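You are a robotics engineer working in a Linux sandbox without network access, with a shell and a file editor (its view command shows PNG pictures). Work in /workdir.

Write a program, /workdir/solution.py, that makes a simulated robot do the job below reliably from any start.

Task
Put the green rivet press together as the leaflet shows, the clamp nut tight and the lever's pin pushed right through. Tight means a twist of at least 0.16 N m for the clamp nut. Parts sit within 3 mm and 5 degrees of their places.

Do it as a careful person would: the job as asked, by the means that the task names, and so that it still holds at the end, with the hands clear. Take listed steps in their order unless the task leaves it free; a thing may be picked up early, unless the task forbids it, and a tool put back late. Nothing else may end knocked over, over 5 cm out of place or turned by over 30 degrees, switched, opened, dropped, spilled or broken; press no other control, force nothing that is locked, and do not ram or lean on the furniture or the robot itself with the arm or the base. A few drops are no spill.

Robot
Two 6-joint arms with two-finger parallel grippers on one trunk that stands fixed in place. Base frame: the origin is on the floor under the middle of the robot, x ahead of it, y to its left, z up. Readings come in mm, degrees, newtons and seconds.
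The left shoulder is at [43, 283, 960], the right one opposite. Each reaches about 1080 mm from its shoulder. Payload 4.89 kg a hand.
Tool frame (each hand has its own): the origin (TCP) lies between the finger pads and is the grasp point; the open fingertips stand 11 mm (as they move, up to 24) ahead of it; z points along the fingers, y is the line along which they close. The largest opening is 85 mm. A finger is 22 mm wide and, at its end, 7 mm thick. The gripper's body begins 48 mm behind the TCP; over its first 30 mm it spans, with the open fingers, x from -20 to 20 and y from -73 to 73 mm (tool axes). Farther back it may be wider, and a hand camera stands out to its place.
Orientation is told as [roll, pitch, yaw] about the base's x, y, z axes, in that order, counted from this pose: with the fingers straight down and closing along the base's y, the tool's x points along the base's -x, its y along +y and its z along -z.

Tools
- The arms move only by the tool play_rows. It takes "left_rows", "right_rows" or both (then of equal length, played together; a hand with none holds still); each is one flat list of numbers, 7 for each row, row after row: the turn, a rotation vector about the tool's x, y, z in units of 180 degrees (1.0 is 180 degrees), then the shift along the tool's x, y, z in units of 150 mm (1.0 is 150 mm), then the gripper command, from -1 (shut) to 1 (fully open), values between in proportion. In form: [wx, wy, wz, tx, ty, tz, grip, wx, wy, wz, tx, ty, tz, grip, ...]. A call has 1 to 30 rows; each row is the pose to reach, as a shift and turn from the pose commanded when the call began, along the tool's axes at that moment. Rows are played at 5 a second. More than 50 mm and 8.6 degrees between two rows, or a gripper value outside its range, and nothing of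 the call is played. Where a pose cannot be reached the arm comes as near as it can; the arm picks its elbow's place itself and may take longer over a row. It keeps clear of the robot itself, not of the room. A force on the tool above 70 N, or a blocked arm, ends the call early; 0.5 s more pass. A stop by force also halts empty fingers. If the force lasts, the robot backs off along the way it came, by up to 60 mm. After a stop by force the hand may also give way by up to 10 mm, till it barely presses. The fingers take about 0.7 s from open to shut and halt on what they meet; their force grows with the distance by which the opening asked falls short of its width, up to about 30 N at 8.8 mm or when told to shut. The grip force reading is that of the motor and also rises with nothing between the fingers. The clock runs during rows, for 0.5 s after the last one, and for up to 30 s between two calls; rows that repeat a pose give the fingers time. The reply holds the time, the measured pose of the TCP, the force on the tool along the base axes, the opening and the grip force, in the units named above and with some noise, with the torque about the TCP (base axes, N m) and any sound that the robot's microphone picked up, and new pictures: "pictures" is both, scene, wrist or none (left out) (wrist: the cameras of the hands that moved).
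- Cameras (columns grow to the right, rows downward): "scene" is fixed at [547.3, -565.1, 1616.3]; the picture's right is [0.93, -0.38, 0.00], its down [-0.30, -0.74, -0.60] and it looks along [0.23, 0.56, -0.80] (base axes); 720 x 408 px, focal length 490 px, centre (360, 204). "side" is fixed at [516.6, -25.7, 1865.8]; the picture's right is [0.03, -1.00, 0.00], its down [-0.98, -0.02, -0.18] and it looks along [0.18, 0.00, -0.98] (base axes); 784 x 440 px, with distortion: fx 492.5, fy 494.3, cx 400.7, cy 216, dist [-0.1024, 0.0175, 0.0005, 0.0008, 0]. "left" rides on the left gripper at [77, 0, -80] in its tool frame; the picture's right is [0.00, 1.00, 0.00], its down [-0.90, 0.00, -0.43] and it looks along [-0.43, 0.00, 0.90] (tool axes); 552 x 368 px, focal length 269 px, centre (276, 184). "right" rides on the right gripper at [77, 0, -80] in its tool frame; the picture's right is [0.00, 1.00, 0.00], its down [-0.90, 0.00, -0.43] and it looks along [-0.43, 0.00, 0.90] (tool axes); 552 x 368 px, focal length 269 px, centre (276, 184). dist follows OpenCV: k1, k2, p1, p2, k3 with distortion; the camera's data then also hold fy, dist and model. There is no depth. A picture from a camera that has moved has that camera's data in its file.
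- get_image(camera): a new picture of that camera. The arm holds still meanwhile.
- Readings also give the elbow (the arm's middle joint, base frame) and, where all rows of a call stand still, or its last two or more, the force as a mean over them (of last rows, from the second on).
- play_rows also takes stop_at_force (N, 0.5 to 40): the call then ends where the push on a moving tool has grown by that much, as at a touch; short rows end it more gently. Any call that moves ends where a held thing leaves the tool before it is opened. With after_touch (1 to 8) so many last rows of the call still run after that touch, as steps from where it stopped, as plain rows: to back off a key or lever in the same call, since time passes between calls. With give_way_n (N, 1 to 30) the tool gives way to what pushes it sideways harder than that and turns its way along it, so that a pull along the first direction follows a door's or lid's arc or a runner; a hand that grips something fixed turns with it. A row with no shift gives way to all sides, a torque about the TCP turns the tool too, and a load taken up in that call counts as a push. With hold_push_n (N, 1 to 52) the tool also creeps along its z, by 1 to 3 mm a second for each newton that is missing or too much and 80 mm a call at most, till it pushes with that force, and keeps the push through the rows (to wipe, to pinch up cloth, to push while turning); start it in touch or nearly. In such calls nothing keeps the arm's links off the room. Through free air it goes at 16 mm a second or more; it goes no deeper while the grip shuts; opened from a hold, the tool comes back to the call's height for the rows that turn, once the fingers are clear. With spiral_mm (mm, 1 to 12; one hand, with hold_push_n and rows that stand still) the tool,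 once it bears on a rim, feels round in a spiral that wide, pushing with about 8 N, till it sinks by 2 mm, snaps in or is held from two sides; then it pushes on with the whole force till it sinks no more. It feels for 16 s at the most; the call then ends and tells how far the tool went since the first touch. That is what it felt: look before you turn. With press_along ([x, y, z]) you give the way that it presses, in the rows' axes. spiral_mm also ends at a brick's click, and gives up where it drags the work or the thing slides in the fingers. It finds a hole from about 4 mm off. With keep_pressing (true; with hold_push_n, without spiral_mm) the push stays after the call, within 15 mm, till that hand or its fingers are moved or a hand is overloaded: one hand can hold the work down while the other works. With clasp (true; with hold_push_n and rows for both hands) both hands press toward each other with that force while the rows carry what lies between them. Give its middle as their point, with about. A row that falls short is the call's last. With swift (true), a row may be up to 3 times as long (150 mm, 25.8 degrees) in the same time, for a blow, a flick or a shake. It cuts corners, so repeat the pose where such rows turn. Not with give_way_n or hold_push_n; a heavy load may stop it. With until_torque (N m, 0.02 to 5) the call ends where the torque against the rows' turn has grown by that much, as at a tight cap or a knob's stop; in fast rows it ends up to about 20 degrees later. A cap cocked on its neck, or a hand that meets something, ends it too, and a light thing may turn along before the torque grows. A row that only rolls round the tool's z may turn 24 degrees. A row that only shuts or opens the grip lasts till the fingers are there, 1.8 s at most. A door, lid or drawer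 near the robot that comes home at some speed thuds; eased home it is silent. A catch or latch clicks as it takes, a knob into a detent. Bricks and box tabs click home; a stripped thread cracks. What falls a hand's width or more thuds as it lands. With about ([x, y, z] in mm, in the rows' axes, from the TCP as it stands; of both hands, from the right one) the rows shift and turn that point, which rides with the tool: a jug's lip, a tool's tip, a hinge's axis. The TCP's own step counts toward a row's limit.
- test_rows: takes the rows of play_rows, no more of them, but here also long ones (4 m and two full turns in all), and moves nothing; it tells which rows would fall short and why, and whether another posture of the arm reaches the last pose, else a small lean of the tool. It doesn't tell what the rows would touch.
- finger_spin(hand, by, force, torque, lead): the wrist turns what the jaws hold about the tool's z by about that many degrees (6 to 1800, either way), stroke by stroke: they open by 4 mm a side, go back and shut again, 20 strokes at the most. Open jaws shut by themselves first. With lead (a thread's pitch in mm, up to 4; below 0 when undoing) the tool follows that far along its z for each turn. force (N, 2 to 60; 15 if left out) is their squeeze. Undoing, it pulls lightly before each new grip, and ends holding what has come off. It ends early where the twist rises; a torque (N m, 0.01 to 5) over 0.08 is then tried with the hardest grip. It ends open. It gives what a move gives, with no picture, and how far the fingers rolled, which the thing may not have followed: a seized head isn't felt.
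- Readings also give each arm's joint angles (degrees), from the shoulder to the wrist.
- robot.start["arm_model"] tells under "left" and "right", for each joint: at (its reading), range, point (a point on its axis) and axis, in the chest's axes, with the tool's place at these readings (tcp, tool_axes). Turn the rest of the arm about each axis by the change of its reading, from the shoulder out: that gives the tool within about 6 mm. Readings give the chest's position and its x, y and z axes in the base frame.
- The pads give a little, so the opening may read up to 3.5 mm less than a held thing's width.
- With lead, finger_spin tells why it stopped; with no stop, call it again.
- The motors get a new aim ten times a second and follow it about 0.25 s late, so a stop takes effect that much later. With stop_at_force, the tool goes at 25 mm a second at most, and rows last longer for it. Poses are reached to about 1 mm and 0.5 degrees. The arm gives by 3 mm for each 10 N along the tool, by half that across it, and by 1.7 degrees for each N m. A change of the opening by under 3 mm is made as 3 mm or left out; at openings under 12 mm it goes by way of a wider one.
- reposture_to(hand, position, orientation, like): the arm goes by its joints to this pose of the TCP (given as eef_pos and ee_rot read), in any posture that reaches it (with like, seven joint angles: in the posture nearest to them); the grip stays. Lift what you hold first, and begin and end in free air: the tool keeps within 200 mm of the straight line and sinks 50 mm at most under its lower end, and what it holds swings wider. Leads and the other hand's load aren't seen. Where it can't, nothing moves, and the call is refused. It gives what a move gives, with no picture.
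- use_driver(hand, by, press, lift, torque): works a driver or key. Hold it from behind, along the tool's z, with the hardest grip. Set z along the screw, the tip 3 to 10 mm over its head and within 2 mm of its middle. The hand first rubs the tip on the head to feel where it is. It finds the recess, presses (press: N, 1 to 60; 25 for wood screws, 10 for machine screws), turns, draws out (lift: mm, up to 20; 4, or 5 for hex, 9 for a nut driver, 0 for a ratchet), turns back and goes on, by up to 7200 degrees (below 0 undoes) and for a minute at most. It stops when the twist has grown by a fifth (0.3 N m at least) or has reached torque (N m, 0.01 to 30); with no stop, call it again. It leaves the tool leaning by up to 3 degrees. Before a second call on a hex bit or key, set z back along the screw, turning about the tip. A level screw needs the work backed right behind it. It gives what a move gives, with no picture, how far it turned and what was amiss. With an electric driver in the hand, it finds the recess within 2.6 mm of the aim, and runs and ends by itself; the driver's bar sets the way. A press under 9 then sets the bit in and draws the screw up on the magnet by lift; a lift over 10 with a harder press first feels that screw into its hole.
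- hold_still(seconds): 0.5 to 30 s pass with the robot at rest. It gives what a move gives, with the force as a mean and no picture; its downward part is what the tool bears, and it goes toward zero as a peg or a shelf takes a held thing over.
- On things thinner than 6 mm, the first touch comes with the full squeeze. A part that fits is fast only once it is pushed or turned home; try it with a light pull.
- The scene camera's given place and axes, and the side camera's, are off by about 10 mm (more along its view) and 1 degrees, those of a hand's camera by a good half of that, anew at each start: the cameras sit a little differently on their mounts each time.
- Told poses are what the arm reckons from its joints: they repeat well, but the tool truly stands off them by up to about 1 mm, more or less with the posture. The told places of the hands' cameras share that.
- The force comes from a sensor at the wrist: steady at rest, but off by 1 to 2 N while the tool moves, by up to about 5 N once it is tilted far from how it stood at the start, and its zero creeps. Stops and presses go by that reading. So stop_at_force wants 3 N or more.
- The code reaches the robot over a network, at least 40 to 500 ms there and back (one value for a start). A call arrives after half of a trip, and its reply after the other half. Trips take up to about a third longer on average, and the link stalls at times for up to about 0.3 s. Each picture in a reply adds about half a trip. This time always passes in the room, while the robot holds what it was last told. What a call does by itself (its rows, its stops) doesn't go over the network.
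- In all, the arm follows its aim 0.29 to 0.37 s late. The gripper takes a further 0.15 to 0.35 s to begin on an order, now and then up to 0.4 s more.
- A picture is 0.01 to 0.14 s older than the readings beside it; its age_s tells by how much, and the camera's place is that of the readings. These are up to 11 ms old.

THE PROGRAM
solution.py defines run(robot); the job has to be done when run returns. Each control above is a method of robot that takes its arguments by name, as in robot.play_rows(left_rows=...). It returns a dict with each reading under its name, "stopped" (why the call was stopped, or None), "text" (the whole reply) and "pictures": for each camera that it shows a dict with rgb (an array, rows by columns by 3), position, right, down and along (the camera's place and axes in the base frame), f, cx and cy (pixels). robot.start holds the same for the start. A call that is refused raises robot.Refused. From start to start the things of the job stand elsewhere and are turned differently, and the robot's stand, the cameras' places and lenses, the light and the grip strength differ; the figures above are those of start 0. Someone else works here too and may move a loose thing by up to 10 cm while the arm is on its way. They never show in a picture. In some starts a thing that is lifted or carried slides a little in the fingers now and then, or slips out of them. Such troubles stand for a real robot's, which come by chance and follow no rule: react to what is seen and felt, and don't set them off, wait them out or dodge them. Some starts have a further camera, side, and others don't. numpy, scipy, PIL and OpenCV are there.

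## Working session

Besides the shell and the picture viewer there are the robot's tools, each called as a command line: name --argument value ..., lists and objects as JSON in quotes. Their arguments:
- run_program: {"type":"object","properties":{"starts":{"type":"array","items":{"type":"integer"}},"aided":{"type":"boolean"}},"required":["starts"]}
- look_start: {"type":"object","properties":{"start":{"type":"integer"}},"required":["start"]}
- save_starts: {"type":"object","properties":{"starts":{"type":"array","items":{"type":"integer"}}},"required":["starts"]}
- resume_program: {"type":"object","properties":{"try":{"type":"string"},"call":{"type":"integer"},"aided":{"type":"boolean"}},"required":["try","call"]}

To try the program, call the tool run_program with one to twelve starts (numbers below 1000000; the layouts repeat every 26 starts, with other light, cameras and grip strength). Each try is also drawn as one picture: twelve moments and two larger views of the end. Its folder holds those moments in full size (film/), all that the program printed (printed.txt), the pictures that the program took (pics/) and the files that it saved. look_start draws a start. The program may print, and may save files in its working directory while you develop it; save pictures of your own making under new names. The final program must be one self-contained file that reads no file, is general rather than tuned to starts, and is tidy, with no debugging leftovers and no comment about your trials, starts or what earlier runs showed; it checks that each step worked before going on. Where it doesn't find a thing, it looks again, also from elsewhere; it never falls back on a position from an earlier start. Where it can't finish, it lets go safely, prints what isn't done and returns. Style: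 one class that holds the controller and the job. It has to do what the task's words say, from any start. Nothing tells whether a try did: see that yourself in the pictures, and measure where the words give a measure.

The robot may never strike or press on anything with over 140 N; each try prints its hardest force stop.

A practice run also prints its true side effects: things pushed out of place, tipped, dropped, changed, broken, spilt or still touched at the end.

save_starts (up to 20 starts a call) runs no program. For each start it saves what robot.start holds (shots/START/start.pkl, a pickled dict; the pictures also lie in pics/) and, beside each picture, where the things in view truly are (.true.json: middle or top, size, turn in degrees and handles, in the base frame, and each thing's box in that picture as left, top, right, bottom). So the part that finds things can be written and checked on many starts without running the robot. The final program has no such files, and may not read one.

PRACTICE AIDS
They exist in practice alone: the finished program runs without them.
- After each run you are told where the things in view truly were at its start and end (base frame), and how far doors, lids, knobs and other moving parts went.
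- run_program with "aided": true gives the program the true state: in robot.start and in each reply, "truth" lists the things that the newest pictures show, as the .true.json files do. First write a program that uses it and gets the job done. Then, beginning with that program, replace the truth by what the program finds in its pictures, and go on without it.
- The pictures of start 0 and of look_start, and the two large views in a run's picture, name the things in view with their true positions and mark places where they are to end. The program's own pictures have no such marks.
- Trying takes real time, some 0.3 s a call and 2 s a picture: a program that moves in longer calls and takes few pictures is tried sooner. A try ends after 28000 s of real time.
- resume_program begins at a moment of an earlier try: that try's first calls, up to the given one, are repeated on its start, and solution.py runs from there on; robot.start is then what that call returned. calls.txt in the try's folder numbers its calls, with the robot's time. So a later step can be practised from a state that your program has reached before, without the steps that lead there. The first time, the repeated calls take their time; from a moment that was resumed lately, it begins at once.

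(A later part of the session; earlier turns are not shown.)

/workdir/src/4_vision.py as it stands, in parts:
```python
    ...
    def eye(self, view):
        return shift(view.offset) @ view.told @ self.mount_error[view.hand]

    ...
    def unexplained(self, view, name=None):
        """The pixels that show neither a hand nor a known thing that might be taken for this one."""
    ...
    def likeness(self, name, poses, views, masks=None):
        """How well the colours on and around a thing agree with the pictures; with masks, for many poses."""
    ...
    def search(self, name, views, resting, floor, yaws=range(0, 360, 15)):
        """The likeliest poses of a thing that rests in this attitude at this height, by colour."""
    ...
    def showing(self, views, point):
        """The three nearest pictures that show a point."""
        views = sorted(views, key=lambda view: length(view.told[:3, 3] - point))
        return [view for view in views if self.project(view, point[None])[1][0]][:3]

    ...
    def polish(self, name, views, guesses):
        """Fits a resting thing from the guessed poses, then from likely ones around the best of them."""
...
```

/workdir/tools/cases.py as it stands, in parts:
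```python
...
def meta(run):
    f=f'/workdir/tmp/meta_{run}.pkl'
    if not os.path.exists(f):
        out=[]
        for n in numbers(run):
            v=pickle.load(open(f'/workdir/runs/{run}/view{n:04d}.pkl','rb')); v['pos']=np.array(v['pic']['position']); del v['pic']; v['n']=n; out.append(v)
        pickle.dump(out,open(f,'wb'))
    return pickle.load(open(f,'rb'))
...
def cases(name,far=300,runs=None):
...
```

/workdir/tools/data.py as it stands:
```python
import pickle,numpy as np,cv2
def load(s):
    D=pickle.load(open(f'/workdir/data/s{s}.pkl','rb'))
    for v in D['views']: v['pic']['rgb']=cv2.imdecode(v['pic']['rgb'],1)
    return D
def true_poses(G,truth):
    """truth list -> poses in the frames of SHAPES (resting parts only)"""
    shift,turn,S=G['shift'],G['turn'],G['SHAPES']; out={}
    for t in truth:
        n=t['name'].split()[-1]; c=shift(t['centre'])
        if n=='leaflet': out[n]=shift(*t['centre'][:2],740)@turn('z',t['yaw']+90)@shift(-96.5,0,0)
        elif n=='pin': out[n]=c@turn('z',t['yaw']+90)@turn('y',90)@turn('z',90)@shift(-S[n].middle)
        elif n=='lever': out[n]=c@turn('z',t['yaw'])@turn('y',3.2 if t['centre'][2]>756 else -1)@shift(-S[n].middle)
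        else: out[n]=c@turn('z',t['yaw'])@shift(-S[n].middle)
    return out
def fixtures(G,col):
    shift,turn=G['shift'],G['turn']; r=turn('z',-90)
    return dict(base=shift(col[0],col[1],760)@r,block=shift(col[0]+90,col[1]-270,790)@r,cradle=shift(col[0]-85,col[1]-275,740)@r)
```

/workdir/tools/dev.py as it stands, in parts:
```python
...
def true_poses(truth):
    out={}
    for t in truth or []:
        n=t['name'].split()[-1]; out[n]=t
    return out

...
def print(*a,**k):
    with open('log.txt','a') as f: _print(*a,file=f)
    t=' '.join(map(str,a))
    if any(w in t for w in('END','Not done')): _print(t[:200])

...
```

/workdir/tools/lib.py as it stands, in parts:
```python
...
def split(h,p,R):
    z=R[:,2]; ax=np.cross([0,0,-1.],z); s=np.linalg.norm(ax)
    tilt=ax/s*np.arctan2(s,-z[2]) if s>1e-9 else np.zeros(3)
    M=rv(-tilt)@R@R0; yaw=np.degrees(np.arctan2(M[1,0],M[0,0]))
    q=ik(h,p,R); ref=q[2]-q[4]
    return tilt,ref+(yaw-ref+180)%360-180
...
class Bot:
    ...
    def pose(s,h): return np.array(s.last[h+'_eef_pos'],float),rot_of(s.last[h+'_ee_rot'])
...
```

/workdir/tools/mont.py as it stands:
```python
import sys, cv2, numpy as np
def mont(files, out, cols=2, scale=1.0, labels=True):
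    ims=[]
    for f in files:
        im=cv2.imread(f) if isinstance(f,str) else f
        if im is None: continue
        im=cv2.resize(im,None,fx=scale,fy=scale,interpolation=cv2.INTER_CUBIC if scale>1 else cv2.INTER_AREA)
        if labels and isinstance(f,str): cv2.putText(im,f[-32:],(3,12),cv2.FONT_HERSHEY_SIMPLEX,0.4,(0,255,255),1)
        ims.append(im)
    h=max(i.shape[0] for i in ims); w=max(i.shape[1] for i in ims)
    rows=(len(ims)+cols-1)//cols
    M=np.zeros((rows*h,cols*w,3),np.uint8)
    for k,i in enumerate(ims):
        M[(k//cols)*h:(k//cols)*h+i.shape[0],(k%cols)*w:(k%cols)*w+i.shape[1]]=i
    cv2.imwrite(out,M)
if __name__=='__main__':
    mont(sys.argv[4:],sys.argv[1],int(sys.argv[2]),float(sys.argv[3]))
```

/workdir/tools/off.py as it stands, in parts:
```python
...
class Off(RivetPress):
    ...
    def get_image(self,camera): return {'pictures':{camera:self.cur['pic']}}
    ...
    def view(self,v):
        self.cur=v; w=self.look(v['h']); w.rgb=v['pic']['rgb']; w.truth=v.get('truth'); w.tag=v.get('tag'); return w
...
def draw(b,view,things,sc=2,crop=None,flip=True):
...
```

```bash
cd /workdir && export OMP_NUM_THREADS=1 OPENBLAS_NUM_THREADS=1 && cat > tmp/t30.py <<'E'
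exec(open('/workdir/tools/off.py').read())
CAL=pickle.load(open('data/cal.pkl','rb'))
s=17
D=load(s); b=Off(); b.where['base'],b.mount_error,b.bench=CAL[s]
A=[b.view(v) for v in D['views']]; cal=[v for v in A if v.tag=='cal']; V=A[:4]+cal[2::5]
P={**fixtures(G,D['col']),**true_poses(G,[t for v in D['views'][::-1] for t in v['truth']])}
b.where['leaflet']=P['leaflet']
for n in 'head lever collar guard spring nut die'.split():
    V+=[v for v in A if v.tag==n]; b.where[n]=P[n]
V+=[v for v in A if v.tag=='ram']
g=b.search('ram',V,np.eye(4),b.bench.high)
for p in g: print(p[:3,3], b.likeness('ram',p[None],V))
print('true',P['ram'][:3,3],b.likeness('ram',P['ram'][None],V), b.likeness('ram',P['ram'][None],V,[b.unexplained(v,'ram') for v in V]))
f=b.polish('ram',V,[P['ram']]); print(f.support,f.colour,f.pose[:3,3])
near=b.showing(V,P['ram'][:3,3]+[0,0,47])
cv2.imwrite('tmp/m.png',np.hstack([draw(b,v,{'ram':P['ram']},2,400) for v in near]))
E
python tmp/t30.py
```

```text
[1003.8  290.5  740. ] [0.3]
[597.1 605.9 740. ] [0.5]
[ 672.5 -568.7  740. ] [0.4]
[647.5 605.5 740. ] [0.4]
true [725.   20.  739.9] [0.6] [0.3]
0.8181252383297538 0.6038626728963156 [725.   19.8 739.9]
```

View /workdir/tmp/m.png

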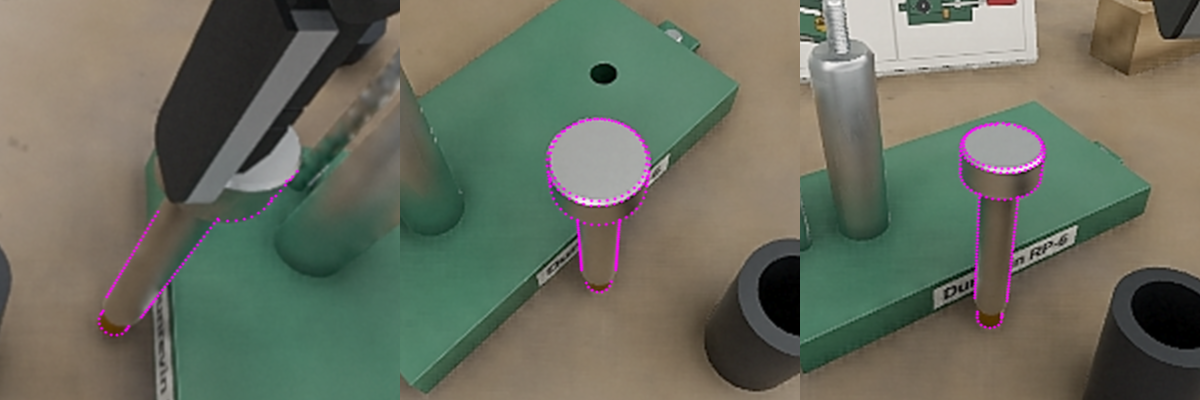

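```bash
cd /workdir && ls runs/026_start5 | head; cut -c1-260 runs/026_start5/printed.txt | head -30
```

```text
calls.txt
film
film.png
pics
printed.txt
solution.py
start [782.4, -174.5, 923.5] [1.7, 1.0, -1.7] -0.08 [('head', [790.0, -39.0, 866.0], -90.0, 1), ('ram', [791.0, -100.0, 844.0], 114.0, 1), ('lever', [783.0, -166.0, 903.0], -94.0, 1)]
wait [782.3, -174.6, 923.6] [0.8, 0.7, -2.0] 0.01 [('head', [790.0, -40.0, 866.0], -90.0, 1), ('ram', [790.0, -100.0, 844.0], 113.0, 1), ('lever', [783.0, -167.0, 903.0], -94.0, 1)]
1 [785.0, -174.8, 923.9] [-0.5, 1.2, -2.0] 0.15 [('head', [791.0, -39.0, 866.0], -90.0, 1), ('ram', [791.0, -100.0, 844.0], 114.0, 1), ('lever', [785.0, -167.0, 903.0], -93.0, 1)]
2 [788.2, -174.5, 923.7] [-2.0, 0.3, -2.0] 0.28 [('head', [791.0, -39.0, 866.0], -89.0, 1), ('ram', [792.0, -100.0, 844.0], 114.0, 1), ('lever', [789.0, -166.0, 903.0], -92.0, 1)]
3 [791.0, -174.7, 923.9] [-2.5, 0.1, -2.1] 0.29 [('head', [792.0, -39.0, 866.0], -88.0, 1), ('ram', [793.0, -100.0, 844.0], 115.0, 1), ('lever', [791.0, -166.0, 903.0], -91.0, 1)]
3.5 [792.9, -174.7, 923.5] [-2.1, 1.8, -1.9] 0.26 [('head', [792.0, -39.0, 866.0], -88.0, 1), ('ram', [794.0, -100.0, 844.0], 115.0, 1), ('lever', [792.0, -166.0, 903.0], -91.0, 1)]
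2 [788.9, -174.4, 924.1] [0.2, -0.2, -2.3] 0.07 [('head', [792.0, -39.0, 866.0], -88.0, 1), ('ram', [794.0, -100.0, 844.0], 115.0, 1), ('lever', [789.0, -166.0, 903.0], -92.0, 1)]
0 [782.7, -174.6, 923.9] [0.6, 2.2, -2.6] 0.12 [('head', [791.0, -40.0, 866.0], -90.0, 1), ('ram', [791.0, -100.0, 844.0], 114.0, 1), ('lever', [784.0, -166.0, 903.0], -94.0, 1)]
-1 [779.2, -174.5, 923.8] [1.6, -0.3, -2.5] 0.0 [('head', [790.0, -40.0, 866.0], -91.0, 1), ('ram', [789.0, -100.0, 844.0], 113.0, 1), ('lever', [780.0, -166.0, 903.0], -95.0, 1)]
-2 [776.6, -174.3, 923.6] [0.7, 0.8, -1.9] 0.09 [('head', [789.0, -40.0, 866.0], -92.0, 1), ('ram', [787.0, -100.0, 844.0], 112.0, 1), ('lever', [778.0, -166.0, 903.0], -96.0, 1)]
0 [782.2, -174.1, 923.4] [-1.9, 0.6, -2.2] 0.23 [('head', [790.0, -40.0, 866.0], -91.0, 1), ('ram', [789.0, -100.0, 844.0], 113.0, 1), ('lever', [783.0, -166.0, 902.0], -94.0, 1)]
1.5 [786.0, -174.9, 923.8] [-2.7, 0.4, -2.2] 0.29 [('head', [790.0, -40.0, 866.0], -90.0, 1), ('ram', [790.0, -100.0, 844.0], 113.0, 1), ('lever', [786.0, -166.0, 903.0], -92.0, 1)]
wait [786.4, -174.7, 923.1] [-0.9, 0.8, -1.5] 0.09 [('head', [791.0, -40.0, 866.0], -89.0, 1), ('ram', [791.0, -100.0, 844.0], 114.0, 1), ('lever', [787.0, -166.0, 902.0], -92.0, 1)]
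open [786.5, -174.5, 924.0] [0.1, 1.1, 0.6] 0.03 [('head', [791.0, -40.0, 866.0], -89.0, 1), ('ram', [791.0, -100.0, 844.0], 114.0, 1), ('lever', [787.0, -167.0, 898.0], -92.0, 3)]
wait [786.5, -174.5, 924.0] [0.1, 1.2, 0.6] 0.03 [('head', [791.0, -40.0, 866.0], -89.0, 1), ('ram', [791.0, -100.0, 844.0], 114.0, 1), ('lever', [787.0, -167.0, 898.0], -92.0, 3)]
up [787.2, -174.5, 963.5] [0.3, 1.2, 0.4] 0.04 [('head', [791.0, -40.0, 866.0], -89.0, 1), ('ram', [791.0, -100.0, 844.0], 114.0, 1), ('lever', [787.0, -167.0, 898.0], -92.0, 3)]
wait [787.2, -174.5, 963.4] [0.3, 1.0, 0.7] 0.04 [('head', [791.0, -40.0, 866.0], -89.0, 1), ('ram', [791.0, -100.0, 844.0], 114.0, 1), ('lever', [787.0, -167.0, 898.0], -92.0, 3)]
['stopped', 'text', 'left hand would fall short', 'truth', 'pictures']
left hand would fall short: row 2 (row 2: joint 3 at its end (1 is at the shoulder); short by 63.0 mm and 44.0 degrees; no clear posture reaches the last pose from here)
None every row is in reach
```

```bash
cd /workdir && grep -H -E 'nip|torque stop' runs/02[2-5]*/log.txt runs/02[2-4]*/printed.txt 2>/dev/null | cut -c1-260; grep -l -i -E 'crack|strip' runs/*/printed.txt runs/*/log.txt runs/*/calls.txt 2>/dev/null; sed -n 350,403p runs/025_start8/calls.txt | cut -c1-200
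```

```text
runs/023_start0/log.txt:[365 965s]   torque stop [790.3, 99.8, 879.6] [0.4, -0.1, -56.2] [0.01, -0.01, -0.07]
runs/023_start0/log.txt:[417 1028s]   nip False -4 -3 -3 -4 -3 -3 1 2 2 2 1 1 2 0 1 1 0 2 2 0 1 0 2 1 2 3 2 1 0 3 1 1 1 1 1 0 1 1 1 1 1 1 1 2 1 2 0 3 1
runs/023_start0/log.txt:[424 1049s]   torque stop [790.1, 100.4, 878.4] [-0.1, 0.2, -56.0] [0.03, 0.04, -0.13]
runs/023_start0/log.txt:[444 1074s]   nip True -5 -4 -5 -5 -5 -6 5 7 8 10 12 14 12 14 12 16 17
runs/025_start2/log.txt:[317 758s]   torque stop [789.5, 99.4, 879.4] [0.2, -0.2, -111.0] [0.09, 0.04, -0.03]
runs/025_start2/log.txt:[342 786s]   nip True 5 5 5 5 5 5 11 12 13 15 16 18 17 19 21 22 23 23 24 25 25
runs/025_start3/log.txt:[328 827s]   torque stop [790.2, 200.2, 879.6] [0.1, -0.1, -109.7] [0.07, -0.03, -0.12]
runs/025_start3/log.txt:[348 852s]   nip True -2 -3 -2 -2 -2 -2 9 10 13 14 16 16 17 17 18 19
runs/025_start4/log.txt:[319 825s]   torque stop [839.9, 49.9, 878.8] [-0.1, 0.0, -116.8] [0.02, -0.08, -0.18]
runs/025_start4/log.txt:[332 842s]   nip True 2 3 3 2 2 2 22 23 23
runs/025_start5/log.txt:[379 968s]   torque stop [790.1, 1.1, 878.6] [0.0, -0.1, -112.2] [0.02, -0.23, -0.09]
runs/025_start5/log.txt:[399 993s]   nip True -1 -1 -2 -1 -1 -2 7 8 11 13 16 16 17 18 20 19
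runs/025_start6/log.txt:[455 1151s]   torque stop [790.3, 49.9, 879.2] [0.1, 0.0, -125.0] [0.05, -0.04, -0.13]
runs/025_start6/log.txt:[467 1167s]   nip True 0 0 1 0 0 0 29 29
runs/025_start7/log.txt:[322 802s]   torque stop [789.5, 100.1, 877.7] [-0.1, 0.0, -113.7] [0.01, 0.03, -0.12]
runs/025_start7/log.txt:[340 826s]   nip True 2 1 1 1 1 1 14 15 18 19 19 18 22 22
runs/025_start8/log.txt:[354 880s]   torque stop [789.8, 199.8, 877.0] [0.2, 0.2, -110.2] [0.06, 0.01, -0.1]
runs/025_start8/log.txt:[401 932s]   nip True 1 1 1 1 1 1 9 12 10 13 11 15 14 18 18 4 3 4 4 4 5 5 3 5 4 5 5 5 4 13 25 20 21 20 18 17 14 15 9 10 9 24 30
350 867.0 s play_rows
351 868.6 s play_rows
352 871.6 s play_rows
353 873.4 s play_rows
354 880.5 s play_rows
355 882.1 s play_rows
356 884.8 s play_rows
357 885.6 s play_rows
358 886.4 s play_rows
359 887.2 s play_rows
360 888.1 s play_rows
361 888.9 s play_rows
362 889.7 s play_rows
363 891.9 s play_rows
364 893.0 s play_rows
365 894.0 s play_rows
366 895.0 s play_rows
367 896.1 s play_rows
368 897.1 s play_rows
369 898.1 s play_rows
370 899.2 s play_rows
371 900.2 s play_rows
372 901.2 s play_rows
373 902.3 s play_rows
374 903.3 s play_rows
375 904.3 s play_rows
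376 905.4 s play_rows
377 906.4 s play_rows
378 907.4 s play_rows
379 908.5 s play_rows
380 909.5 s play_rows
381 910.5 s play_rows
382 911.5 s play_rows
383 912.6 s play_rows
384 913.6 s play_rows
385 914.6 s play_rows
386 915.7 s play_rows
387 916.7 s play_rows
388 917.7 s play_rows
389 918.8 s play_rows
390 919.8 s play_rows
391 920.8 s play_rows
392 921.8 s play_rows
393 922.9 s play_rows
394 923.9 s play_rows
395 924.9 s play_rows
396 926.0 s play_rows
397 927.0 s play_rows
398 928.0 s play_rows
399 929.0 s play_rows
400 930.1 s play_rows
401 931.7 s play_rows
402 933.5 s play_rows
403 933.6 s get_image
```

```bash
cd /workdir && for r in runs/00[4-9]* runs/01[0-8]* runs/022* runs/024*; do echo "== $r $(wc -l < $r/printed.txt) $(wc -l < $r/calls.txt) $(grep -c finger_spin $r/calls.txt) $(grep -c -i -E 'torque|twist' $r/printed.txt)"; done; grep -n -i -E 'crack|strip' -r --include=*.txt --include=*.md . | head
```

```text
== runs/004_start0 25 7 0 3
== runs/005_start0 21 81 0 0
== runs/006_start0 62 226 0 0
== runs/007_start0 16 4 0 0
== runs/008_start0 1 173 0 0
== runs/009_start0 3 16 0 0
== runs/010_start0 36 69 0 0
== runs/011_start0 36 117 0 1
== runs/012_start0 39 158 3 0
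== runs/013_start0 47 278 3 2
== runs/014_start0 26 252 3 0
== runs/015_start0 29 287 3 0
== runs/016_start0 32 306 3 0
== runs/017_start0 26 349 3 0
== runs/018_start0 27 394 3 0
== runs/022_start0 54 357 0 0
== runs/024_start0 2 725 0 0
./NOTES.md:9:nut: slides to bottom z 858.5, pitch 1.25, ~24 strokes of 90deg; torque .011 Nm/deg, STRIPS at 0.30 -> aim .21. until_torque stop backs off (loosens a bit). finger links hit fork unless closing axis within +-50deg of perpendicular
```

```bash
cd /workdir; cut -c1-330 runs/012_start0/printed.txt | tail -28; cut -c1-330 runs/013_start0/printed.txt; cut -c1-330 runs/014_start0/printed.txt | head -30
```

```text
spin t 266.6 [790.0, 100.6, 884.8] [0.0, 0.0, -135.0] F [-0.9, 0.7, 0.2] T [-0.07, -0.14, -0.01] gap 60.8 0.1 
      ['left_mean force: [-0.79, 0.5, 0.08]', 'right_mean force: [0.57, 0.29, 0.06]', 'fingers rolled: 90.0', 'strokes: 2']
[([790.0, 100.0, 865.0], 60.0)]
 t 270.5 [790.0, 100.7, 884.9] [0.1, 0.1, -45.0] F [-0.2, 0.6, 0.1] T [-0.05, -0.03, -0.02] gap 60.8 0.1 
shut t 272.5 [790.0, 100.6, 885.0] [0.0, 0.1, -45.1] F [-0.3, 0.3, 0.3] T [-0.04, -0.05, -0.02] gap 40.3 29.5 
turn t 274.5 [790.0, 100.7, 884.4] [0.0, 0.0, -135.2] F [-0.2, 0.2, 2.5] T [-0.02, -0.05, 0.01] gap 40.3 29.8 
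      []
[([790.0, 100.0, 865.0], -30.0)]
shut t 281.8 [789.5, 100.8, 883.1] [0.0, 0.1, -44.9] F [-0.6, 0.2, 0.3] T [-0.02, -0.11, -0.01] gap 40.3 29.6 
turn t 283.8 [789.9, 100.8, 882.8] [0.1, 0.1, -135.0] F [-0.8, 0.6, 2.6] T [0.02, -0.13, 0.04] gap 40.3 29.5 
      []
[([790.0, 100.0, 864.0], -120.0)]
shut t 291.1 [790.1, 100.7, 881.6] [0.1, -0.2, -44.8] F [-0.8, -0.4, 0.9] T [-0.02, -0.06, -0.01] gap 40.3 29.6 
turn t 293.1 [790.3, 100.7, 881.3] [0.1, -0.2, -135.3] F [-0.1, 0.0, 2.5] T [-0.03, -0.05, 0.03] gap 40.3 29.4 
      []
[([790.0, 100.0, 864.0], 149.0)]
shut t 300.9 [790.2, 100.4, 880.6] [0.1, -0.2, -45.1] F [-1.0, 0.0, 3.2] T [0.02, -0.1, -0.02] gap 40.3 29.1 
turn t 302.9 [790.0, 100.4, 880.3] [0.1, 0.0, -135.2] F [-0.6, 0.4, 2.8] T [-0.23, 0.01, 0.03] gap 40.3 29.4 
      []
[([790.0, 100.0, 864.0], 59.0)]
shut t 310.0 [789.8, 100.6, 879.5] [0.1, 0.2, -45.1] F [-0.8, -0.1, 0.3] T [0.02, -0.12, 0.01] gap 40.3 29.4 
turn t 312.0 [790.0, 100.7, 879.2] [0.2, 0.1, -134.9] F [-0.7, 0.3, 2.8] T [-0.01, -0.09, 0.03] gap 40.3 29.2 
      []
[([790.0, 100.0, 863.0], -31.0)]
shut t 319.7 [790.1, 100.4, 877.6] [0.4, 0.2, -45.0] F [-0.9, 0.4, 0.1] T [-0.03, -0.1, 0.0] gap 40.3 29.5 
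turn t 321.8 [789.9, 100.5, 877.3] [0.3, 0.1, -135.2] F [-0.8, 0.3, 4.2] T [0.0, -0.23, 0.03] gap 40.3 30.1 
      []
[([790.0, 100.0, 863.0], -121.0)]
turn0 t 333.5 [789.6, 100.2, 882.8] [0.1, 0.1, -135.1] F [-0.7, -0.1, 0.6] T [0.02, -0.05, 0.02] gap 40.7 30.3 
turn4 t 374.7 [789.7, 100.4, 881.9] [0.2, 0.2, -135.1] F [-1.9, 1.2, -0.1] T [-0.14, -0.27, 0.03] gap 40.7 29.7 
turn8 t 414.4 [789.4, 100.4, 880.8] [0.1, 0.1, -135.2] F [-0.7, 0.0, -0.3] T [0.03, -0.04, 0.03] gap 40.3 29.9 
turn12 t 457.9 [789.8, 100.5, 879.6] [0.2, 0.1, -135.0] F [-0.2, -0.5, 0.8] T [0.05, -0.02, 0.02] gap 40.3 29.6 
turn14 t 479.8 [789.8, 100.4, 878.9] [0.3, 0.1, -114.7] F [-0.9, 0.1, 0.3] T [0.02, -0.09, -0.15] gap 40.3 29.4 stopped in row 11 (left hand): the torque grew by the amount asked; the commanded pose is now the measured one
      ['stopped in row 11 (left hand): the torque grew by the amount asked; the commanded pose is now the measured one']
[([790.0, 100.0, 858.0], -9.0, 0)]
zero t 484.5 [789.7, 100.3, 879.3] [0.1, 0.0, -44.9] F [-0.3, -0.2, 0.8] T [0.06, -0.05, -0.02] gap 50.2 0.0 
0 -47.6 [0.0, -0.08, 0.14] 41.4 None None
1 -50.4 [0.0, -0.05, 0.18] 41.4 None None
2 -53.3 [0.0, -0.06, 0.2] 41.4 None None
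3 -56.1 [0.02, -0.04, 0.25] 41.4 None None
4 -59.4 [-0.04, -0.08, 0.3] 41.4 None None
5 -62.2 [0.14, -0.07, 0.25] 41.4 None None
6 -65.7 [0.03, -0.04, 0.13] 41.0 None None
7 -68.2 [-0.03, -0.04, 0.29] 40.7 None None
8 -71.8 [0.05, -0.07, -0.01] 40.7 None None
9 -74.9 [0.02, 0.05, -0.03] 40.7 None None
10 -77.9 [0.03, 0.02, 0.02] 40.7 None None
11 -80.7 [-0.02, -0.01, 0.02] 40.7 None None
      ['left_mean force: [0.98, 2.99, 0.31]', 'right_mean force: [0.28, 0.6, 0.02]']
[([790.0, 100.0, 858.0], -38.0, 0)]
[([640.0, -183.0, 755.0], 106.0, 0)]
at t 518.7 [632.8, -186.4, 777.4] [0.1, -20.0, 29.9] F [0.5, 0.2, 0.4] T [-0.04, 0.06, 0.01] gap 37.6 0.1 
gripped t 520.9 [632.9, -186.4, 777.5] [0.1, -20.0, 29.9] F [0.3, 0.0, 0.4] T [0.01, 0.03, 0.01] gap 21.3 29.7 
lifted t 523.5 [632.8, -186.5, 802.3] [0.0, -20.0, 29.9] F [0.6, -0.2, -0.4] T [0.03, 0.03, 0.03] gap 21.3 29.9 
above t 532.4 [788.5, -8.3, 895.7] [0.0, -20.0, 80.2] F [0.5, 0.5, -0.4] T [-0.02, 0.04, 0.0] gap 21.3 30.2 
down t 534.8 [788.4, -8.0, 887.1] [0.0, -20.2, 80.2] F [-0.3, -0.4, 3.5] T [0.08, 0.03, 0.01] gap 21.3 29.7 
   short by -0.020332998591015894
[([790.0, 0.0, 864.0], 156.0, 0)]
[([892.0, 88.0, 787.0], -140.0, 0)]
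at t 552.4 [884.3, 92.5, 840.6] [-0.2, -19.9, -29.7] F [0.3, -2.7, -1.0] T [0.36, 0.01, 0.12] gap 44.1 0.0 
gripped t 554.8 [884.3, 92.5, 840.8] [-0.2, -19.9, -29.7] F [0.4, -2.7, -0.5] T [0.35, 0.02, 0.11] gap 28.1 29.8 
lifted t 557.4 [884.0, 92.4, 865.2] [-0.2, -19.9, -29.7] F [0.0, -2.1, -2.8] T [0.28, -0.05, 0.07] gap 28.1 29.9 
above t 565.2 [785.8, 7.3, 987.9] [-0.1, -20.1, -59.6] F [-0.7, -1.7, -2.7] T [0.2, -0.11, 0.07] gap 28.1 29.1 
down t 575.1 [786.1, 6.2, 911.7] [-0.1, -20.0, -59.6] F [-0.1, -2.2, -3.3] T [0.32, -0.08, 0.05] gap 28.1 29.6 stopped in row 11 (left hand): the force on the tool changed by as much as was asked; the commanded pose now lies on the row's line, as far along as the tool got
   short by 12.94383497038416
spiral t 581.4 [787.2, 5.3, 903.0] [1.7, -18.8, -62.2] F [-1.0, -2.7, -1.1] T [0.42, -0.2, 0.09] gap 28.1 29.6 stopped in row 6 (left hand): it sank and bears again, or is held from two sides; the commanded pose is now the measured one
]
the left tool went since the first touch: [1.0, -0.2, -6.3]
chest position: [-0.1, -0.2, 960.0]
chest axes: [[1.0, 0.0, 0.0001], [0.0, 1.0, 0.0001], [-0.0001, -0.0001, 1.0]]
stopped in row 6 (left hand): it sank and bears again, or is held from two sides; the commanded pose is now the measured one
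   short by 4.243834970384114
down2 t 582.9 [787.7, 5.4, 903.1] [1.5, -18.8, -61.7] F [-1.1, -2.9, -1.6] T [0.4, -0.16, 0.08] gap 28.1 29.7 stopped in row 4 (left hand): the force on the tool changed by as much as was asked; the commanded pose now lies on the row's line, as far along as the tool got
   short by 4.343834970384137
[([794.0, 0.0, 844.0], -169.0, 1)]
0 -115.7 -115.5 0.03 40.3 [] -10.0
1 -116.7 -116.3 0.14 40.3 [] 
2 -117.7 -117.3 0.14 40.3 [] 
3 -118.7 -118.2 0.05 40.7 [] -13.0
4 -119.7 -119.2 0.17 40.7 [] 
5 -120.7 -120.4 0.19 40.7 [] 
6 -121.7 -121.0 0.2 40.7 [] -16.0
7 -122.7 -122.3 0.18 40.7 [] 
8 -123.7 -122.9 0.22 40.7 [] 
9 -124.7 -124.0 0.2 40.7 [] -19.0
10 -125.7 -125.3 0.24 40.7 [] 
11 -126.7 -125.8 0.25 40.7 [] 
12 -127.7 -126.9 0.25 40.7 [] -21.0
13 -128.7 -127.9 0.26 40.7 [] 
14 -129.7 -128.9 0.28 40.7 [] 
15 -130.7 -129.9 0.29 40.7 [] -24.0
16 -131.7 -130.9 0.29 40.7 [] 
17 -132.7 -131.8 0.29 40.7 [] 
18 -133.7 -132.8 0.28 40.7 [] -27.0
19 -134.7 -134.3 0.02 40.7 [] 
20 -135.7 -135.2 0.04 40.7 [] 
21 -136.7 -136.6 0.02 40.7 [] -31.0
22 -137.7 -137.6 0.02 40.7 [] 
23 -138.7 -138.5 0.03 40.7 [] 
24 -139.7 -139.4 0.02 40.7 [] -34.0
25 -140.7 -140.4 0.01 40.7 [] 
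```

```bash
cd /workdir && grep -h SOUND runs/*/log.txt | head; grep -h -i -E 'sound|thud|click|heard' runs/*/printed.txt | cut -c1-200 | head; sed -n 1,200p runs/014_start0/solution.py | tail -32 | cut -c1-260; python - <<'E'
import pickle
s=pickle.load(open('shots/0/start.pkl','rb')); print(s.keys()); print(s['text'][:1500] if 'text' in s else '')
E
python - <<'E'
exec(open('/workdir/tools/cases.py').read())
for s in range(2,9):
    run=f'025_start{s}'; out=[]
    for v in meta(run):
        t=(v['truth'] or {}).get('nut')
        if t and t['centre'][2]>850:
            k=(t['centre'][2],t['yaw'])
            if not out or out[-1][1:]!=k: out.append((v['n'],*k))
    print(s,out)
E
```

```text
        pickle.dump({k:v for k,v in r.items()},open(name+'.pkl','wb'))
        return r['pictures'][cam]
def tip(g): return 11+np.sqrt(57**2-(g/2-5.2)**2)-43.1
def pick(b,h,xy,ztip,w,R,safe=920,clear=16):
    p=np.array([xy[0],xy[1],ztip])-R[:,2]*tip(w)
    if b.pose(h)[0][2]<safe-3: b.up(h,safe,hold=0)
    b.move(h,[p[0],p[1],safe],R,gap=min(85,w+clear),hold=0); b.move(h,p+[0,0,30],R); b.move(h,p,R,stop_at_force=5); b.say(h,'at')
    b.move(h,p,R,gap=0,hold=4); b.say(h,'gripped')
    b.move(h,p+[0,0,25],R,step=4,hold=2); b.say(h,'lifted')
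    b.up(h,safe)
    return p-np.array([xy[0],xy[1],0])
def place(b,h,p,R,depth,w,safe=920,**kw):
    p=np.array(p,float)
    b.move(h,[p[0],p[1],safe],R,step=30); b.move(h,p+[0,0,depth+5],R,step=20); b.move(h,p+[0,0,depth+5],R,hold=2); b.say(h,'above')
    b.snap(h,f"above{len(glob.glob('above*'))}")
    b.move(h,p-[0,0,3],R,step=2,stop_at_force=5); b.say(h,'down'); print('   short by',b.pose(h)[0][2]-p[2])
    if b.pose(h)[0][2]-p[2]>2:
        r=b.move(h,hold=5,hold_push_n=12,spiral_mm=4,press_along=list(map(float,R.T@[0,0,-1]))); b.say(h,'spiral'); print(r['text'][-300:]);print('   short by',b.pose(h)[0][2]-p[2])
        b.move(h,[*b.pose(h)[0][:2],p[2]-3],R,step=2,stop_at_force=6); b.say(h,'down2'); print('   short by',b.pose(h)[0][2]-p[2])
    if w:
        b.move(h,gap=w+12,hold=3); b.up(h,safe,step=15); b.snap(h,f"after{len(glob.glob('after*'))}")
import glob

def extra(r): print('     ',[l for l in r['text'].split('\n') if not any(k in l for k in('eef_pos','ee_rot','ft_force','wrist_torque','finger_gap','grip_force','joint','elbow','chest','time_s'))])
def truth(robot,cam,name): return [(t['centre'],t['yaw'],t['tilt']) for t in robot.get_image(camera=cam)['truth'] if name in t['name']]
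def run(robot):
    b=Bot(robot); h='left'
    y=b.last[h+'_ee_rot'][2]
    for k in range(26):
        r=b.move(h,R=orient(y-1.0*(k+1)),hold=3)
        s=[l for l in r['text'].split('\n') if not any(k in l for k in('eef_pos','ee_rot','ft_force','wrist_torque','finger_gap','grip_force','joint','elbow','chest','time_s','mean force'))]
        print(k,round(y-k-1,1),r[h+'_ee_rot'][2],r[h+'_wrist_torque'][2],r[h+'_finger_gap'],s,truth(robot,h,'nut')[0][1] if k%3==0 else '')
dict_keys(['stopped', 'text', 'time_s', 'left_eef_pos', 'left_ee_rot', 'left_ft_force', 'left_wrist_torque', 'left_finger_gap', 'left_grip_force', 'left_joint angles', 'left_elbow', 'right_eef_pos', 'right_ee_rot', 'right_ft_force', 'right_wrist_torque', 'right_finger_gap', 'right_grip_force', 'right_joint angles', 'right_elbow', 'chest position', 'chest axes', 'pictures', 'arm_model'])
time_s: 0.0
left_eef_pos: [589.8, 220.5, 1112.3]
left_ee_rot: [-0.1, 0.1, 0.1]
left_ft_force: [0.0, 0.0, 0.0]
left_wrist_torque: [0.0, 0.0, 0.0]
left_finger_gap: 85.1
left_grip_force: 0.0
left_joint angles: [6.9, 8.0, 0.0, 85.9, 93.8, 89.9, 7.0]
left_elbow: [118.0, 406.2, 1380.8]
right_eef_pos: [514.1, -223.3, 1119.9]
right_ee_rot: [0.1, -0.1, 0.0]
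right_ft_force: [0.0, 0.0, 0.0]
right_wrist_torque: [0.0, 0.0, 0.0]
right_finger_gap: 85.1
right_grip_force: 0.1
right_joint angles: [7.7, -2.1, 0.0, 95.4, 93.5, 90.0, 7.7]
right_elbow: [44.2, -415.0, 1385.0]
chest position: [-0.0, -0.1, 960.0]
chest axes: [[1.0, 0.0, 0.0], [0.0, 1.0, 0.0], [0.0, 0.0, 1.0]]
2 [(213, 884.0, -93.0), (218, 866.0, -92.0), (344, 858.0, -80.0), (389, 858.0, -79.0)]
3 [(222, 885.0, -113.0), (229, 866.0, -114.0), (350, 858.0, -100.0)]
4 [(213, 883.0, -59.0), (220, 866.0, -59.0), (334, 858.0, -45.0)]
5 [(275, 884.0, 100.0), (280, 866.0, 102.0), (401, 858.0, 116.0)]
6 [(351, 882.0, 66.0), (356, 866.0, 66.0), (469, 858.0, 74.0)]
7 [(203, 886.0, 40.0), (205, 885.0, 40.0), (212, 884.0, 40.0), (215, 883.0, 40.0), (223, 866.0, 41.0), (342, 858.0, 55.0)]
8 [(246, 884.0, 76.0), (253, 866.0, 76.0), (403, 858.0, 78.0)]
```

```bash
cd /workdir && cat > solution.py <<'E'
import numpy as np
def run(robot):
    st=robot.start
    h='left' if st['left_eef_pos'][2]<900 else 'right'
    print(h,st[h+'_eef_pos'],st[h+'_ee_rot'],st[h+'_finger_gap'],st[h+'_grip_force'])
    for k in range(50):
        r=robot.play_rows(**{h+'_rows':[0,0,1/180,0,0,0,-1]*2})
        t=[(t['centre'][2],t['yaw']) for t in robot.get_image(camera=h)['truth'] if 'nut' in t['name']] if k%2==0 else ''
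        s=[l for l in r['text'].split('\n') if not any(k in l for k in('eef_pos','ee_rot','ft_force','wrist_torque','finger_gap','grip_force','joint','elbow','chest','time_s','mean force'))]
        print(k,r[h+'_ee_rot'][2],r[h+'_wrist_torque'],r[h+'_ft_force'],r[h+'_finger_gap'],r[h+'_grip_force'],t,s)
E
```

```text
(no output)
```

resume_program --try "runs/025_start8" --call 363 --aided true

```text
start 8: the program ran to its end; ended at 945 s after 75 calls; force stops 0; side effects: rp nut is still touched; picture: runs/027_start8/film.png
truly, at the start (base frame, mm): brass rivet die middle [880.0, -70.0, 793.0], turned -90.0 degrees; die guard middle [756.0, 591.0, 749.0], turned 3.0 degrees; column collar middle [944.0, -17.0, 770.0], turned 163.0 degrees; press head middle [778.0, 465.0, 786.0], turned -163.0 degrees; return spring middle [931.0, 231.0, 755.0], turned -142.0 degrees; press ram middle [827.0, -1.0, 787.0], turned 177.0 degrees; press lever middle [651.0, 22.0, 751.0], turned 61.0 degrees; pivot pin middle [745.0, -248.0, 748.0], turned -93.0 degrees; clamp nut middle [894.0, 337.0, 748.0], turned 17.0 degrees
truly, at the end (base frame, mm): brass rivet die middle [790.0, 100.0, 763.0], turned -65.0 degrees; die guard middle [790.0, 101.0, 769.0], turned -72.0 degrees; column collar middle [791.0, 200.0, 790.0], turned -167.0 degrees; press head middle [790.0, 161.0, 866.0], turned -90.0 degrees; return spring middle [931.0, 231.0, 755.0], turned -142.0 degrees; press ram middle [827.0, -1.0, 787.0], turned 177.0 degrees; press lever middle [651.0, 22.0, 751.0], turned 61.0 degrees; pivot pin middle [745.0, -248.0, 748.0], turned -93.0 degrees; clamp nut middle [790.0, 200.0, 858.0], turned 76.0 degrees; leaflet middle [1130.0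, 63.0, 873.0], turned -87.0 degrees
[]
13 -63.9 [-0.05, 0.15, 0.05] [1.8, 2.7, -0.3] 42.2 20.8  []
14 -64.9 [-0.03, 0.14, 0.03] [0.5, 0.0, 0.1] 42.2 20.7 [(858.0, 87.0)] []
15 -65.8 [-0.01, 0.01, 0.04] [0.7, 2.6, -0.6] 42.2 20.9  []
16 -67.0 [0.06, 0.06, 0.04] [1.0, 2.3, -0.6] 42.2 20.5 [(858.0, 85.0)] []
17 -68.0 [0.04, 0.02, 0.03] [0.5, -0.1, -0.7] 42.2 20.6  []
18 -68.9 [0.01, 0.03, 0.05] [0.3, -0.2, -0.8] 42.2 21.1 [(858.0, 83.0)] []
19 -69.9 [0.04, 0.01, 0.02] [0.1, -0.5, -0.7] 42.2 20.8  []
20 -70.8 [0.08, 0.05, 0.03] [0.3, -0.7, -0.5] 42.2 20.4 [(858.0, 81.0)] []
21 -71.8 [0.03, 0.03, 0.02] [0.1, -0.4, -1.1] 42.2 21.2  []
22 -73.0 [0.04, -0.02, 0.04] [-0.1, -0.4, -1.0] 42.2 21.0 [(858.0, 79.0)] []
23 -73.8 [0.0, 0.01, 0.13] [0.0, -0.3, -0.8] 42.2 21.0  []
24 -74.4 [0.0, 0.02, 0.26] [0.1, -0.2, -0.6] 42.2 20.5 [(858.0, 78.0)] []
25 -75.5 [0.01, 0.03, 0.2] [1.8, 2.1, -0.8] 42.2 20.5  []
26 -76.9 [-0.04, 0.06, 0.21] [0.8, 0.1, -1.0] 41.4 20.2 [(858.0, 78.0)] []
27 -77.6 [-0.01, 0.07, 0.21] [0.3, 0.0, -0.8] 41.4 20.1  []
28 -78.8 [0.02, 0.01, 0.18] [0.1, -0.3, -0.6] 41.4 20.8 [(858.0, 78.0)] []
29 -79.7 [0.02, 0.02, 0.18] [0.0, -0.2, -0.8] 41.4 20.4  []
30 -80.9 [0.06, -0.03, 0.14] [-0.2, -0.5, -0.8] 41.4 19.6 [(858.0, 78.0)] []
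31 -81.7 [0.03, 0.01, 0.14] [0.1, -0.3, -0.5] 41.0 20.0  []
32 -83.1 [0.03, 0.01, 0.07] [0.0, -0.4, -0.7] 41.0 19.7 [(858.0, 78.0)] []
33 -84.0 [-0.01, 0.05, 0.06] [0.3, -0.1, -1.0] 41.0 18.7  []
34 -84.9 [0.0, 0.1, 0.07] [0.6, -0.2, -0.9] 40.7 19.3 [(858.0, 78.0)] []
35 -85.5 [0.03, 0.02, 0.24] [0.1, -0.3, -0.5] 40.7 18.7  []
36 -86.5 [0.0, -0.03, 0.3] [-0.2, -0.1, -0.6] 40.7 18.8 [(858.0, 78.0)] []
37 -87.5 [-0.02, 0.02, 0.29] [0.0, -0.1, -0.5] 40.7 18.7  []
38 -88.4 [-0.01, 0.0, 0.38] [0.0, -0.2, -0.7] 40.3 18.3 [(858.0, 76.0)] []
39 -89.2 [0.01, 0.0, 0.43] [-0.1, -0.1, -0.8] 40.7 18.4  []
40 -90.0 [0.03, 0.01, 0.54] [0.0, -0.3, -0.8] 40.7 18.3 [(858.0, 76.0)] []
41 -91.3 [0.03, -0.02, 0.47] [-0.2, -0.3, -1.2] 40.7 18.7  []
42 -92.2 [0.02, -0.04, 0.46] [-0.5, -0.2, -0.9] 41.0 19.4 [(858.0, 76.0)] []
43 -93.2 [0.0, -0.03, 0.46] [-0.1, -0.1, -0.9] 41.0 19.8  []
44 -94.3 [0.0, 0.04, 0.42] [0.4, -0.2, -0.9] 41.0 19.8 [(858.0, 76.0)] []
45 -95.6 [0.02, -0.05, 0.4] [-0.3, -0.2, -0.7] 41.4 20.3  []
46 -96.5 [0.09, -0.01, 0.31] [-0.1, -0.2, -0.8] 41.4 19.8 [(858.0, 76.0)] []
47 -97.4 [-0.01, 0.0, 0.38] [0.0, -0.2, -0.7] 41.4 19.9  []
48 -98.5 [-0.04, 0.01, 0.37] [0.1, 0.0, -0.7] 41.4 20.4 [(858.0, 76.0)] []
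49 -99.4 [-0.03, -0.02, 0.35] [-0.2, 0.0, -0.3] 42.2 19.9  []
```

```bash
cd /workdir && head -18 runs/027_start8/printed.txt | cut -c1-200
```

```text
left [790.5, 199.8, 877.4] [0.2, 0.2, -50.2] 42.2 21.3
0 -50.9 [-0.03, 0.08, 0.09] [1.2, 2.6, -0.3] 42.2 20.5 [(858.0, 100.0)] []
1 -51.7 [-0.02, 0.15, 0.08] [1.7, 3.2, -0.7] 42.2 21.1  []
2 -52.8 [-0.03, 0.06, 0.12] [1.3, 2.9, -0.7] 42.2 20.0 [(858.0, 98.0)] []
3 -53.6 [0.03, 0.03, 0.11] [1.0, 2.4, -0.7] 42.2 20.7  []
4 -54.7 [-0.03, 0.05, 0.13] [1.1, 3.0, -0.1] 42.2 20.3 [(858.0, 96.0)] []
5 -55.7 [0.04, 0.05, 0.15] [1.2, 2.5, -0.5] 42.2 20.8  []
6 -56.8 [-0.04, 0.12, 0.17] [1.4, 2.8, -0.4] 42.2 21.1 [(858.0, 94.0)] []
7 -57.8 [0.06, 0.01, 0.17] [0.8, 2.4, -0.4] 42.2 20.1  []
8 -58.4 [0.02, 0.02, 0.18] [0.9, 2.5, -0.4] 42.2 20.8 [(858.0, 93.0)] []
9 -60.0 [0.02, 0.05, 0.05] [1.1, 2.7, -0.8] 42.2 20.6  []
10 -61.0 [-0.01, 0.04, 0.03] [0.9, 3.0, -0.1] 42.2 21.1 [(858.0, 91.0)] []
11 -61.8 [0.08, 0.05, 0.05] [1.4, 2.4, -0.5] 42.2 20.5  []
12 -62.8 [0.01, 0.01, 0.03] [1.1, 2.8, -0.5] 42.2 20.5 [(858.0, 89.0)] []
13 -63.9 [-0.05, 0.15, 0.05] [1.8, 2.7, -0.3] 42.2 20.8  []
14 -64.9 [-0.03, 0.14, 0.03] [0.5, 0.0, 0.1] 42.2 20.7 [(858.0, 87.0)] []
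15 -65.8 [-0.01, 0.01, 0.04] [0.7, 2.6, -0.6] 42.2 20.9  []
16 -67.0 [0.06, 0.06, 0.04] [1.0, 2.3, -0.6] 42.2 20.5 [(858.0, 85.0)] []
```

```bash
cd /workdir && cat > solution.py <<'E'
import numpy as np
def run(robot):
    h='left'
    def go(step,n):
        out=[]
        for k in range(n):
            r=robot.play_rows(**{h+'_rows':[0,0,step/180,0,0,0,-1]*2})
            s=[l for l in r['text'].split('\n') if not any(k in l for k in('eef_pos','ee_rot','ft_force','wrist_torque','finger_gap','grip_force','joint','elbow','chest','time_s','mean force'))]
            out.append(f"{r[h+'_wrist_torque'][2]*100:.0f}"+(str(s) if s else ''))
        t=robot.get_image(camera=h)['truth']
        print(step,' '.join(out),[(x['centre'],x['yaw'],x['tilt']) for x in t if 'nut' in x['name'] or 'head' in x['name']])
        return t
    t=go(1,7); print([x for x in t if 'nut' in x['name']])
    go(-1,12); go(1,12); go(1,7); go(-2,12); go(1,24)
E
```

```text
(no output)
```

resume_program --try "runs/025_start8" --call 363 --aided true

```text
start 8: the program ran to its end; ended at 969 s after 80 calls; force stops 0; side effects: rp nut is still touched; picture: runs/028_start8/film.png
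truly, at the start (base frame, mm): brass rivet die middle [880.0, -70.0, 793.0], turned -90.0 degrees; die guard middle [756.0, 591.0, 749.0], turned 3.0 degrees; column collar middle [944.0, -17.0, 770.0], turned 163.0 degrees; press head middle [778.0, 465.0, 786.0], turned -163.0 degrees; return spring middle [931.0, 231.0, 755.0], turned -142.0 degrees; press ram middle [827.0, -1.0, 787.0], turned 177.0 degrees; press lever middle [651.0, 22.0, 751.0], turned 61.0 degrees; pivot pin middle [745.0, -248.0, 748.0], turned -93.0 degrees; clamp nut middle [894.0, 337.0, 748.0], turned 17.0 degrees
truly, at the end (base frame, mm): brass rivet die middle [790.0, 100.0, 763.0], turned -65.0 degrees; die guard middle [790.0, 101.0, 769.0], turned -72.0 degrees; column collar middle [791.0, 200.0, 790.0], turned -167.0 degrees; press head middle [790.0, 161.0, 866.0], turned -90.0 degrees; return spring middle [931.0, 231.0, 755.0], turned -142.0 degrees; press ram middle [827.0, -1.0, 787.0], turned 177.0 degrees; press lever middle [651.0, 22.0, 751.0], turned 61.0 degrees; pivot pin middle [745.0, -248.0, 748.0], turned -93.0 degrees; clamp nut middle [790.0, 200.0, 858.0], turned 88.0 degrees; leaflet middle [1130.0, 63.0, 873.0], turned -87.0 degrees
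1 9 12 11 13 15 15 16 [([790.0, 161.0, 866.0], -90.0, 1), ([790.0, 200.0, 858.0], 95.0, 0)]
[{'name': 'clamp nut', 'centre': [790.0, 200.0, 858.0], 'size': [42.0, 42.0, 16.0], 'yaw': 95.0, 'tilt': 0, 'foot_top_z': [850.0, 866.0]}]
-1 -15 -16 -13 -12 -12 -11 -10 -9 -8 -7 -6 -5 [([791.0, 161.0, 866.0], -89.0, 1), ([790.0, 200.0, 858.0], 105.0, 0)]
1 5 5 3 7 9 11 11 12 13 15 18 17 [([790.0, 161.0, 866.0], -90.0, 1), ([790.0, 200.0, 858.0], 95.0, 0)]
1 18 19 4 5 4 5 5 [([790.0, 161.0, 866.0], -90.0, 1), ([790.0, 200.0, 858.0], 87.0, 0)]
-2 -19 -20 -19 -15 -13 -12 -10 -8 -6 -5 -5 -3 [([791.0, 161.0, 866.0], -89.0, 1), ([790.0, 200.0, 858.0], 111.0, 0)]
1 5 2 3 2 6 6 9 8 7 8 10 11 13 14 15 17 17 17 18 3 4 5 3 6 [([790.0, 161.0, 866.0], -90.0, 1), ([790.0, 200.0, 858.0], 88.0, 0)]
```

```bash
cd /workdir && cat > solution.py <<'E'
import numpy as np
def run(robot):
    st=robot.start
    h='left' if st['left_eef_pos'][2]<900 else 'right'
    def extra(r): return [l for l in r['text'].split('\n') if not any(k in l for k in('eef_pos','ee_rot','ft_force','wrist_torque','finger_gap','grip_force','joint','elbow','chest','time_s','mean force'))]
    def nut(): return [(x['centre'],x['yaw'],x['tilt']) for x in robot.get_image(camera=h)['truth'] if 'nut' in x['name'] or 'head' in x['name']]
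    for tq in (0.16,0.22,0.3):
        r=robot.finger_spin(hand=h,by=40,force=60,torque=tq,lead=1.25); print(tq,r[h+'_ee_rot'],extra(r),nut())
    robot.play_rows(**{h+'_rows':[0,0,0,0,0,0,-1]*4})
    out=[]
    for k in range(16):
        r=robot.play_rows(**{h+'_rows':[0,0,-2/180,0,0,0,-1]*2}); out.append(f"{r[h+'_wrist_torque'][2]*100:.0f}")
    print(' '.join(out),nut())
E
for s in 2 3 4 5 6 7; do grep -E 'nip' runs/025_start$s/log.txt | cut -c1-20; done
```

```text
[342 786s]   nip Tru
[348 852s]   nip Tru
[332 842s]   nip Tru
[399 993s]   nip Tru
[467 1167s]   nip Tr
[340 826s]   nip Tru
```

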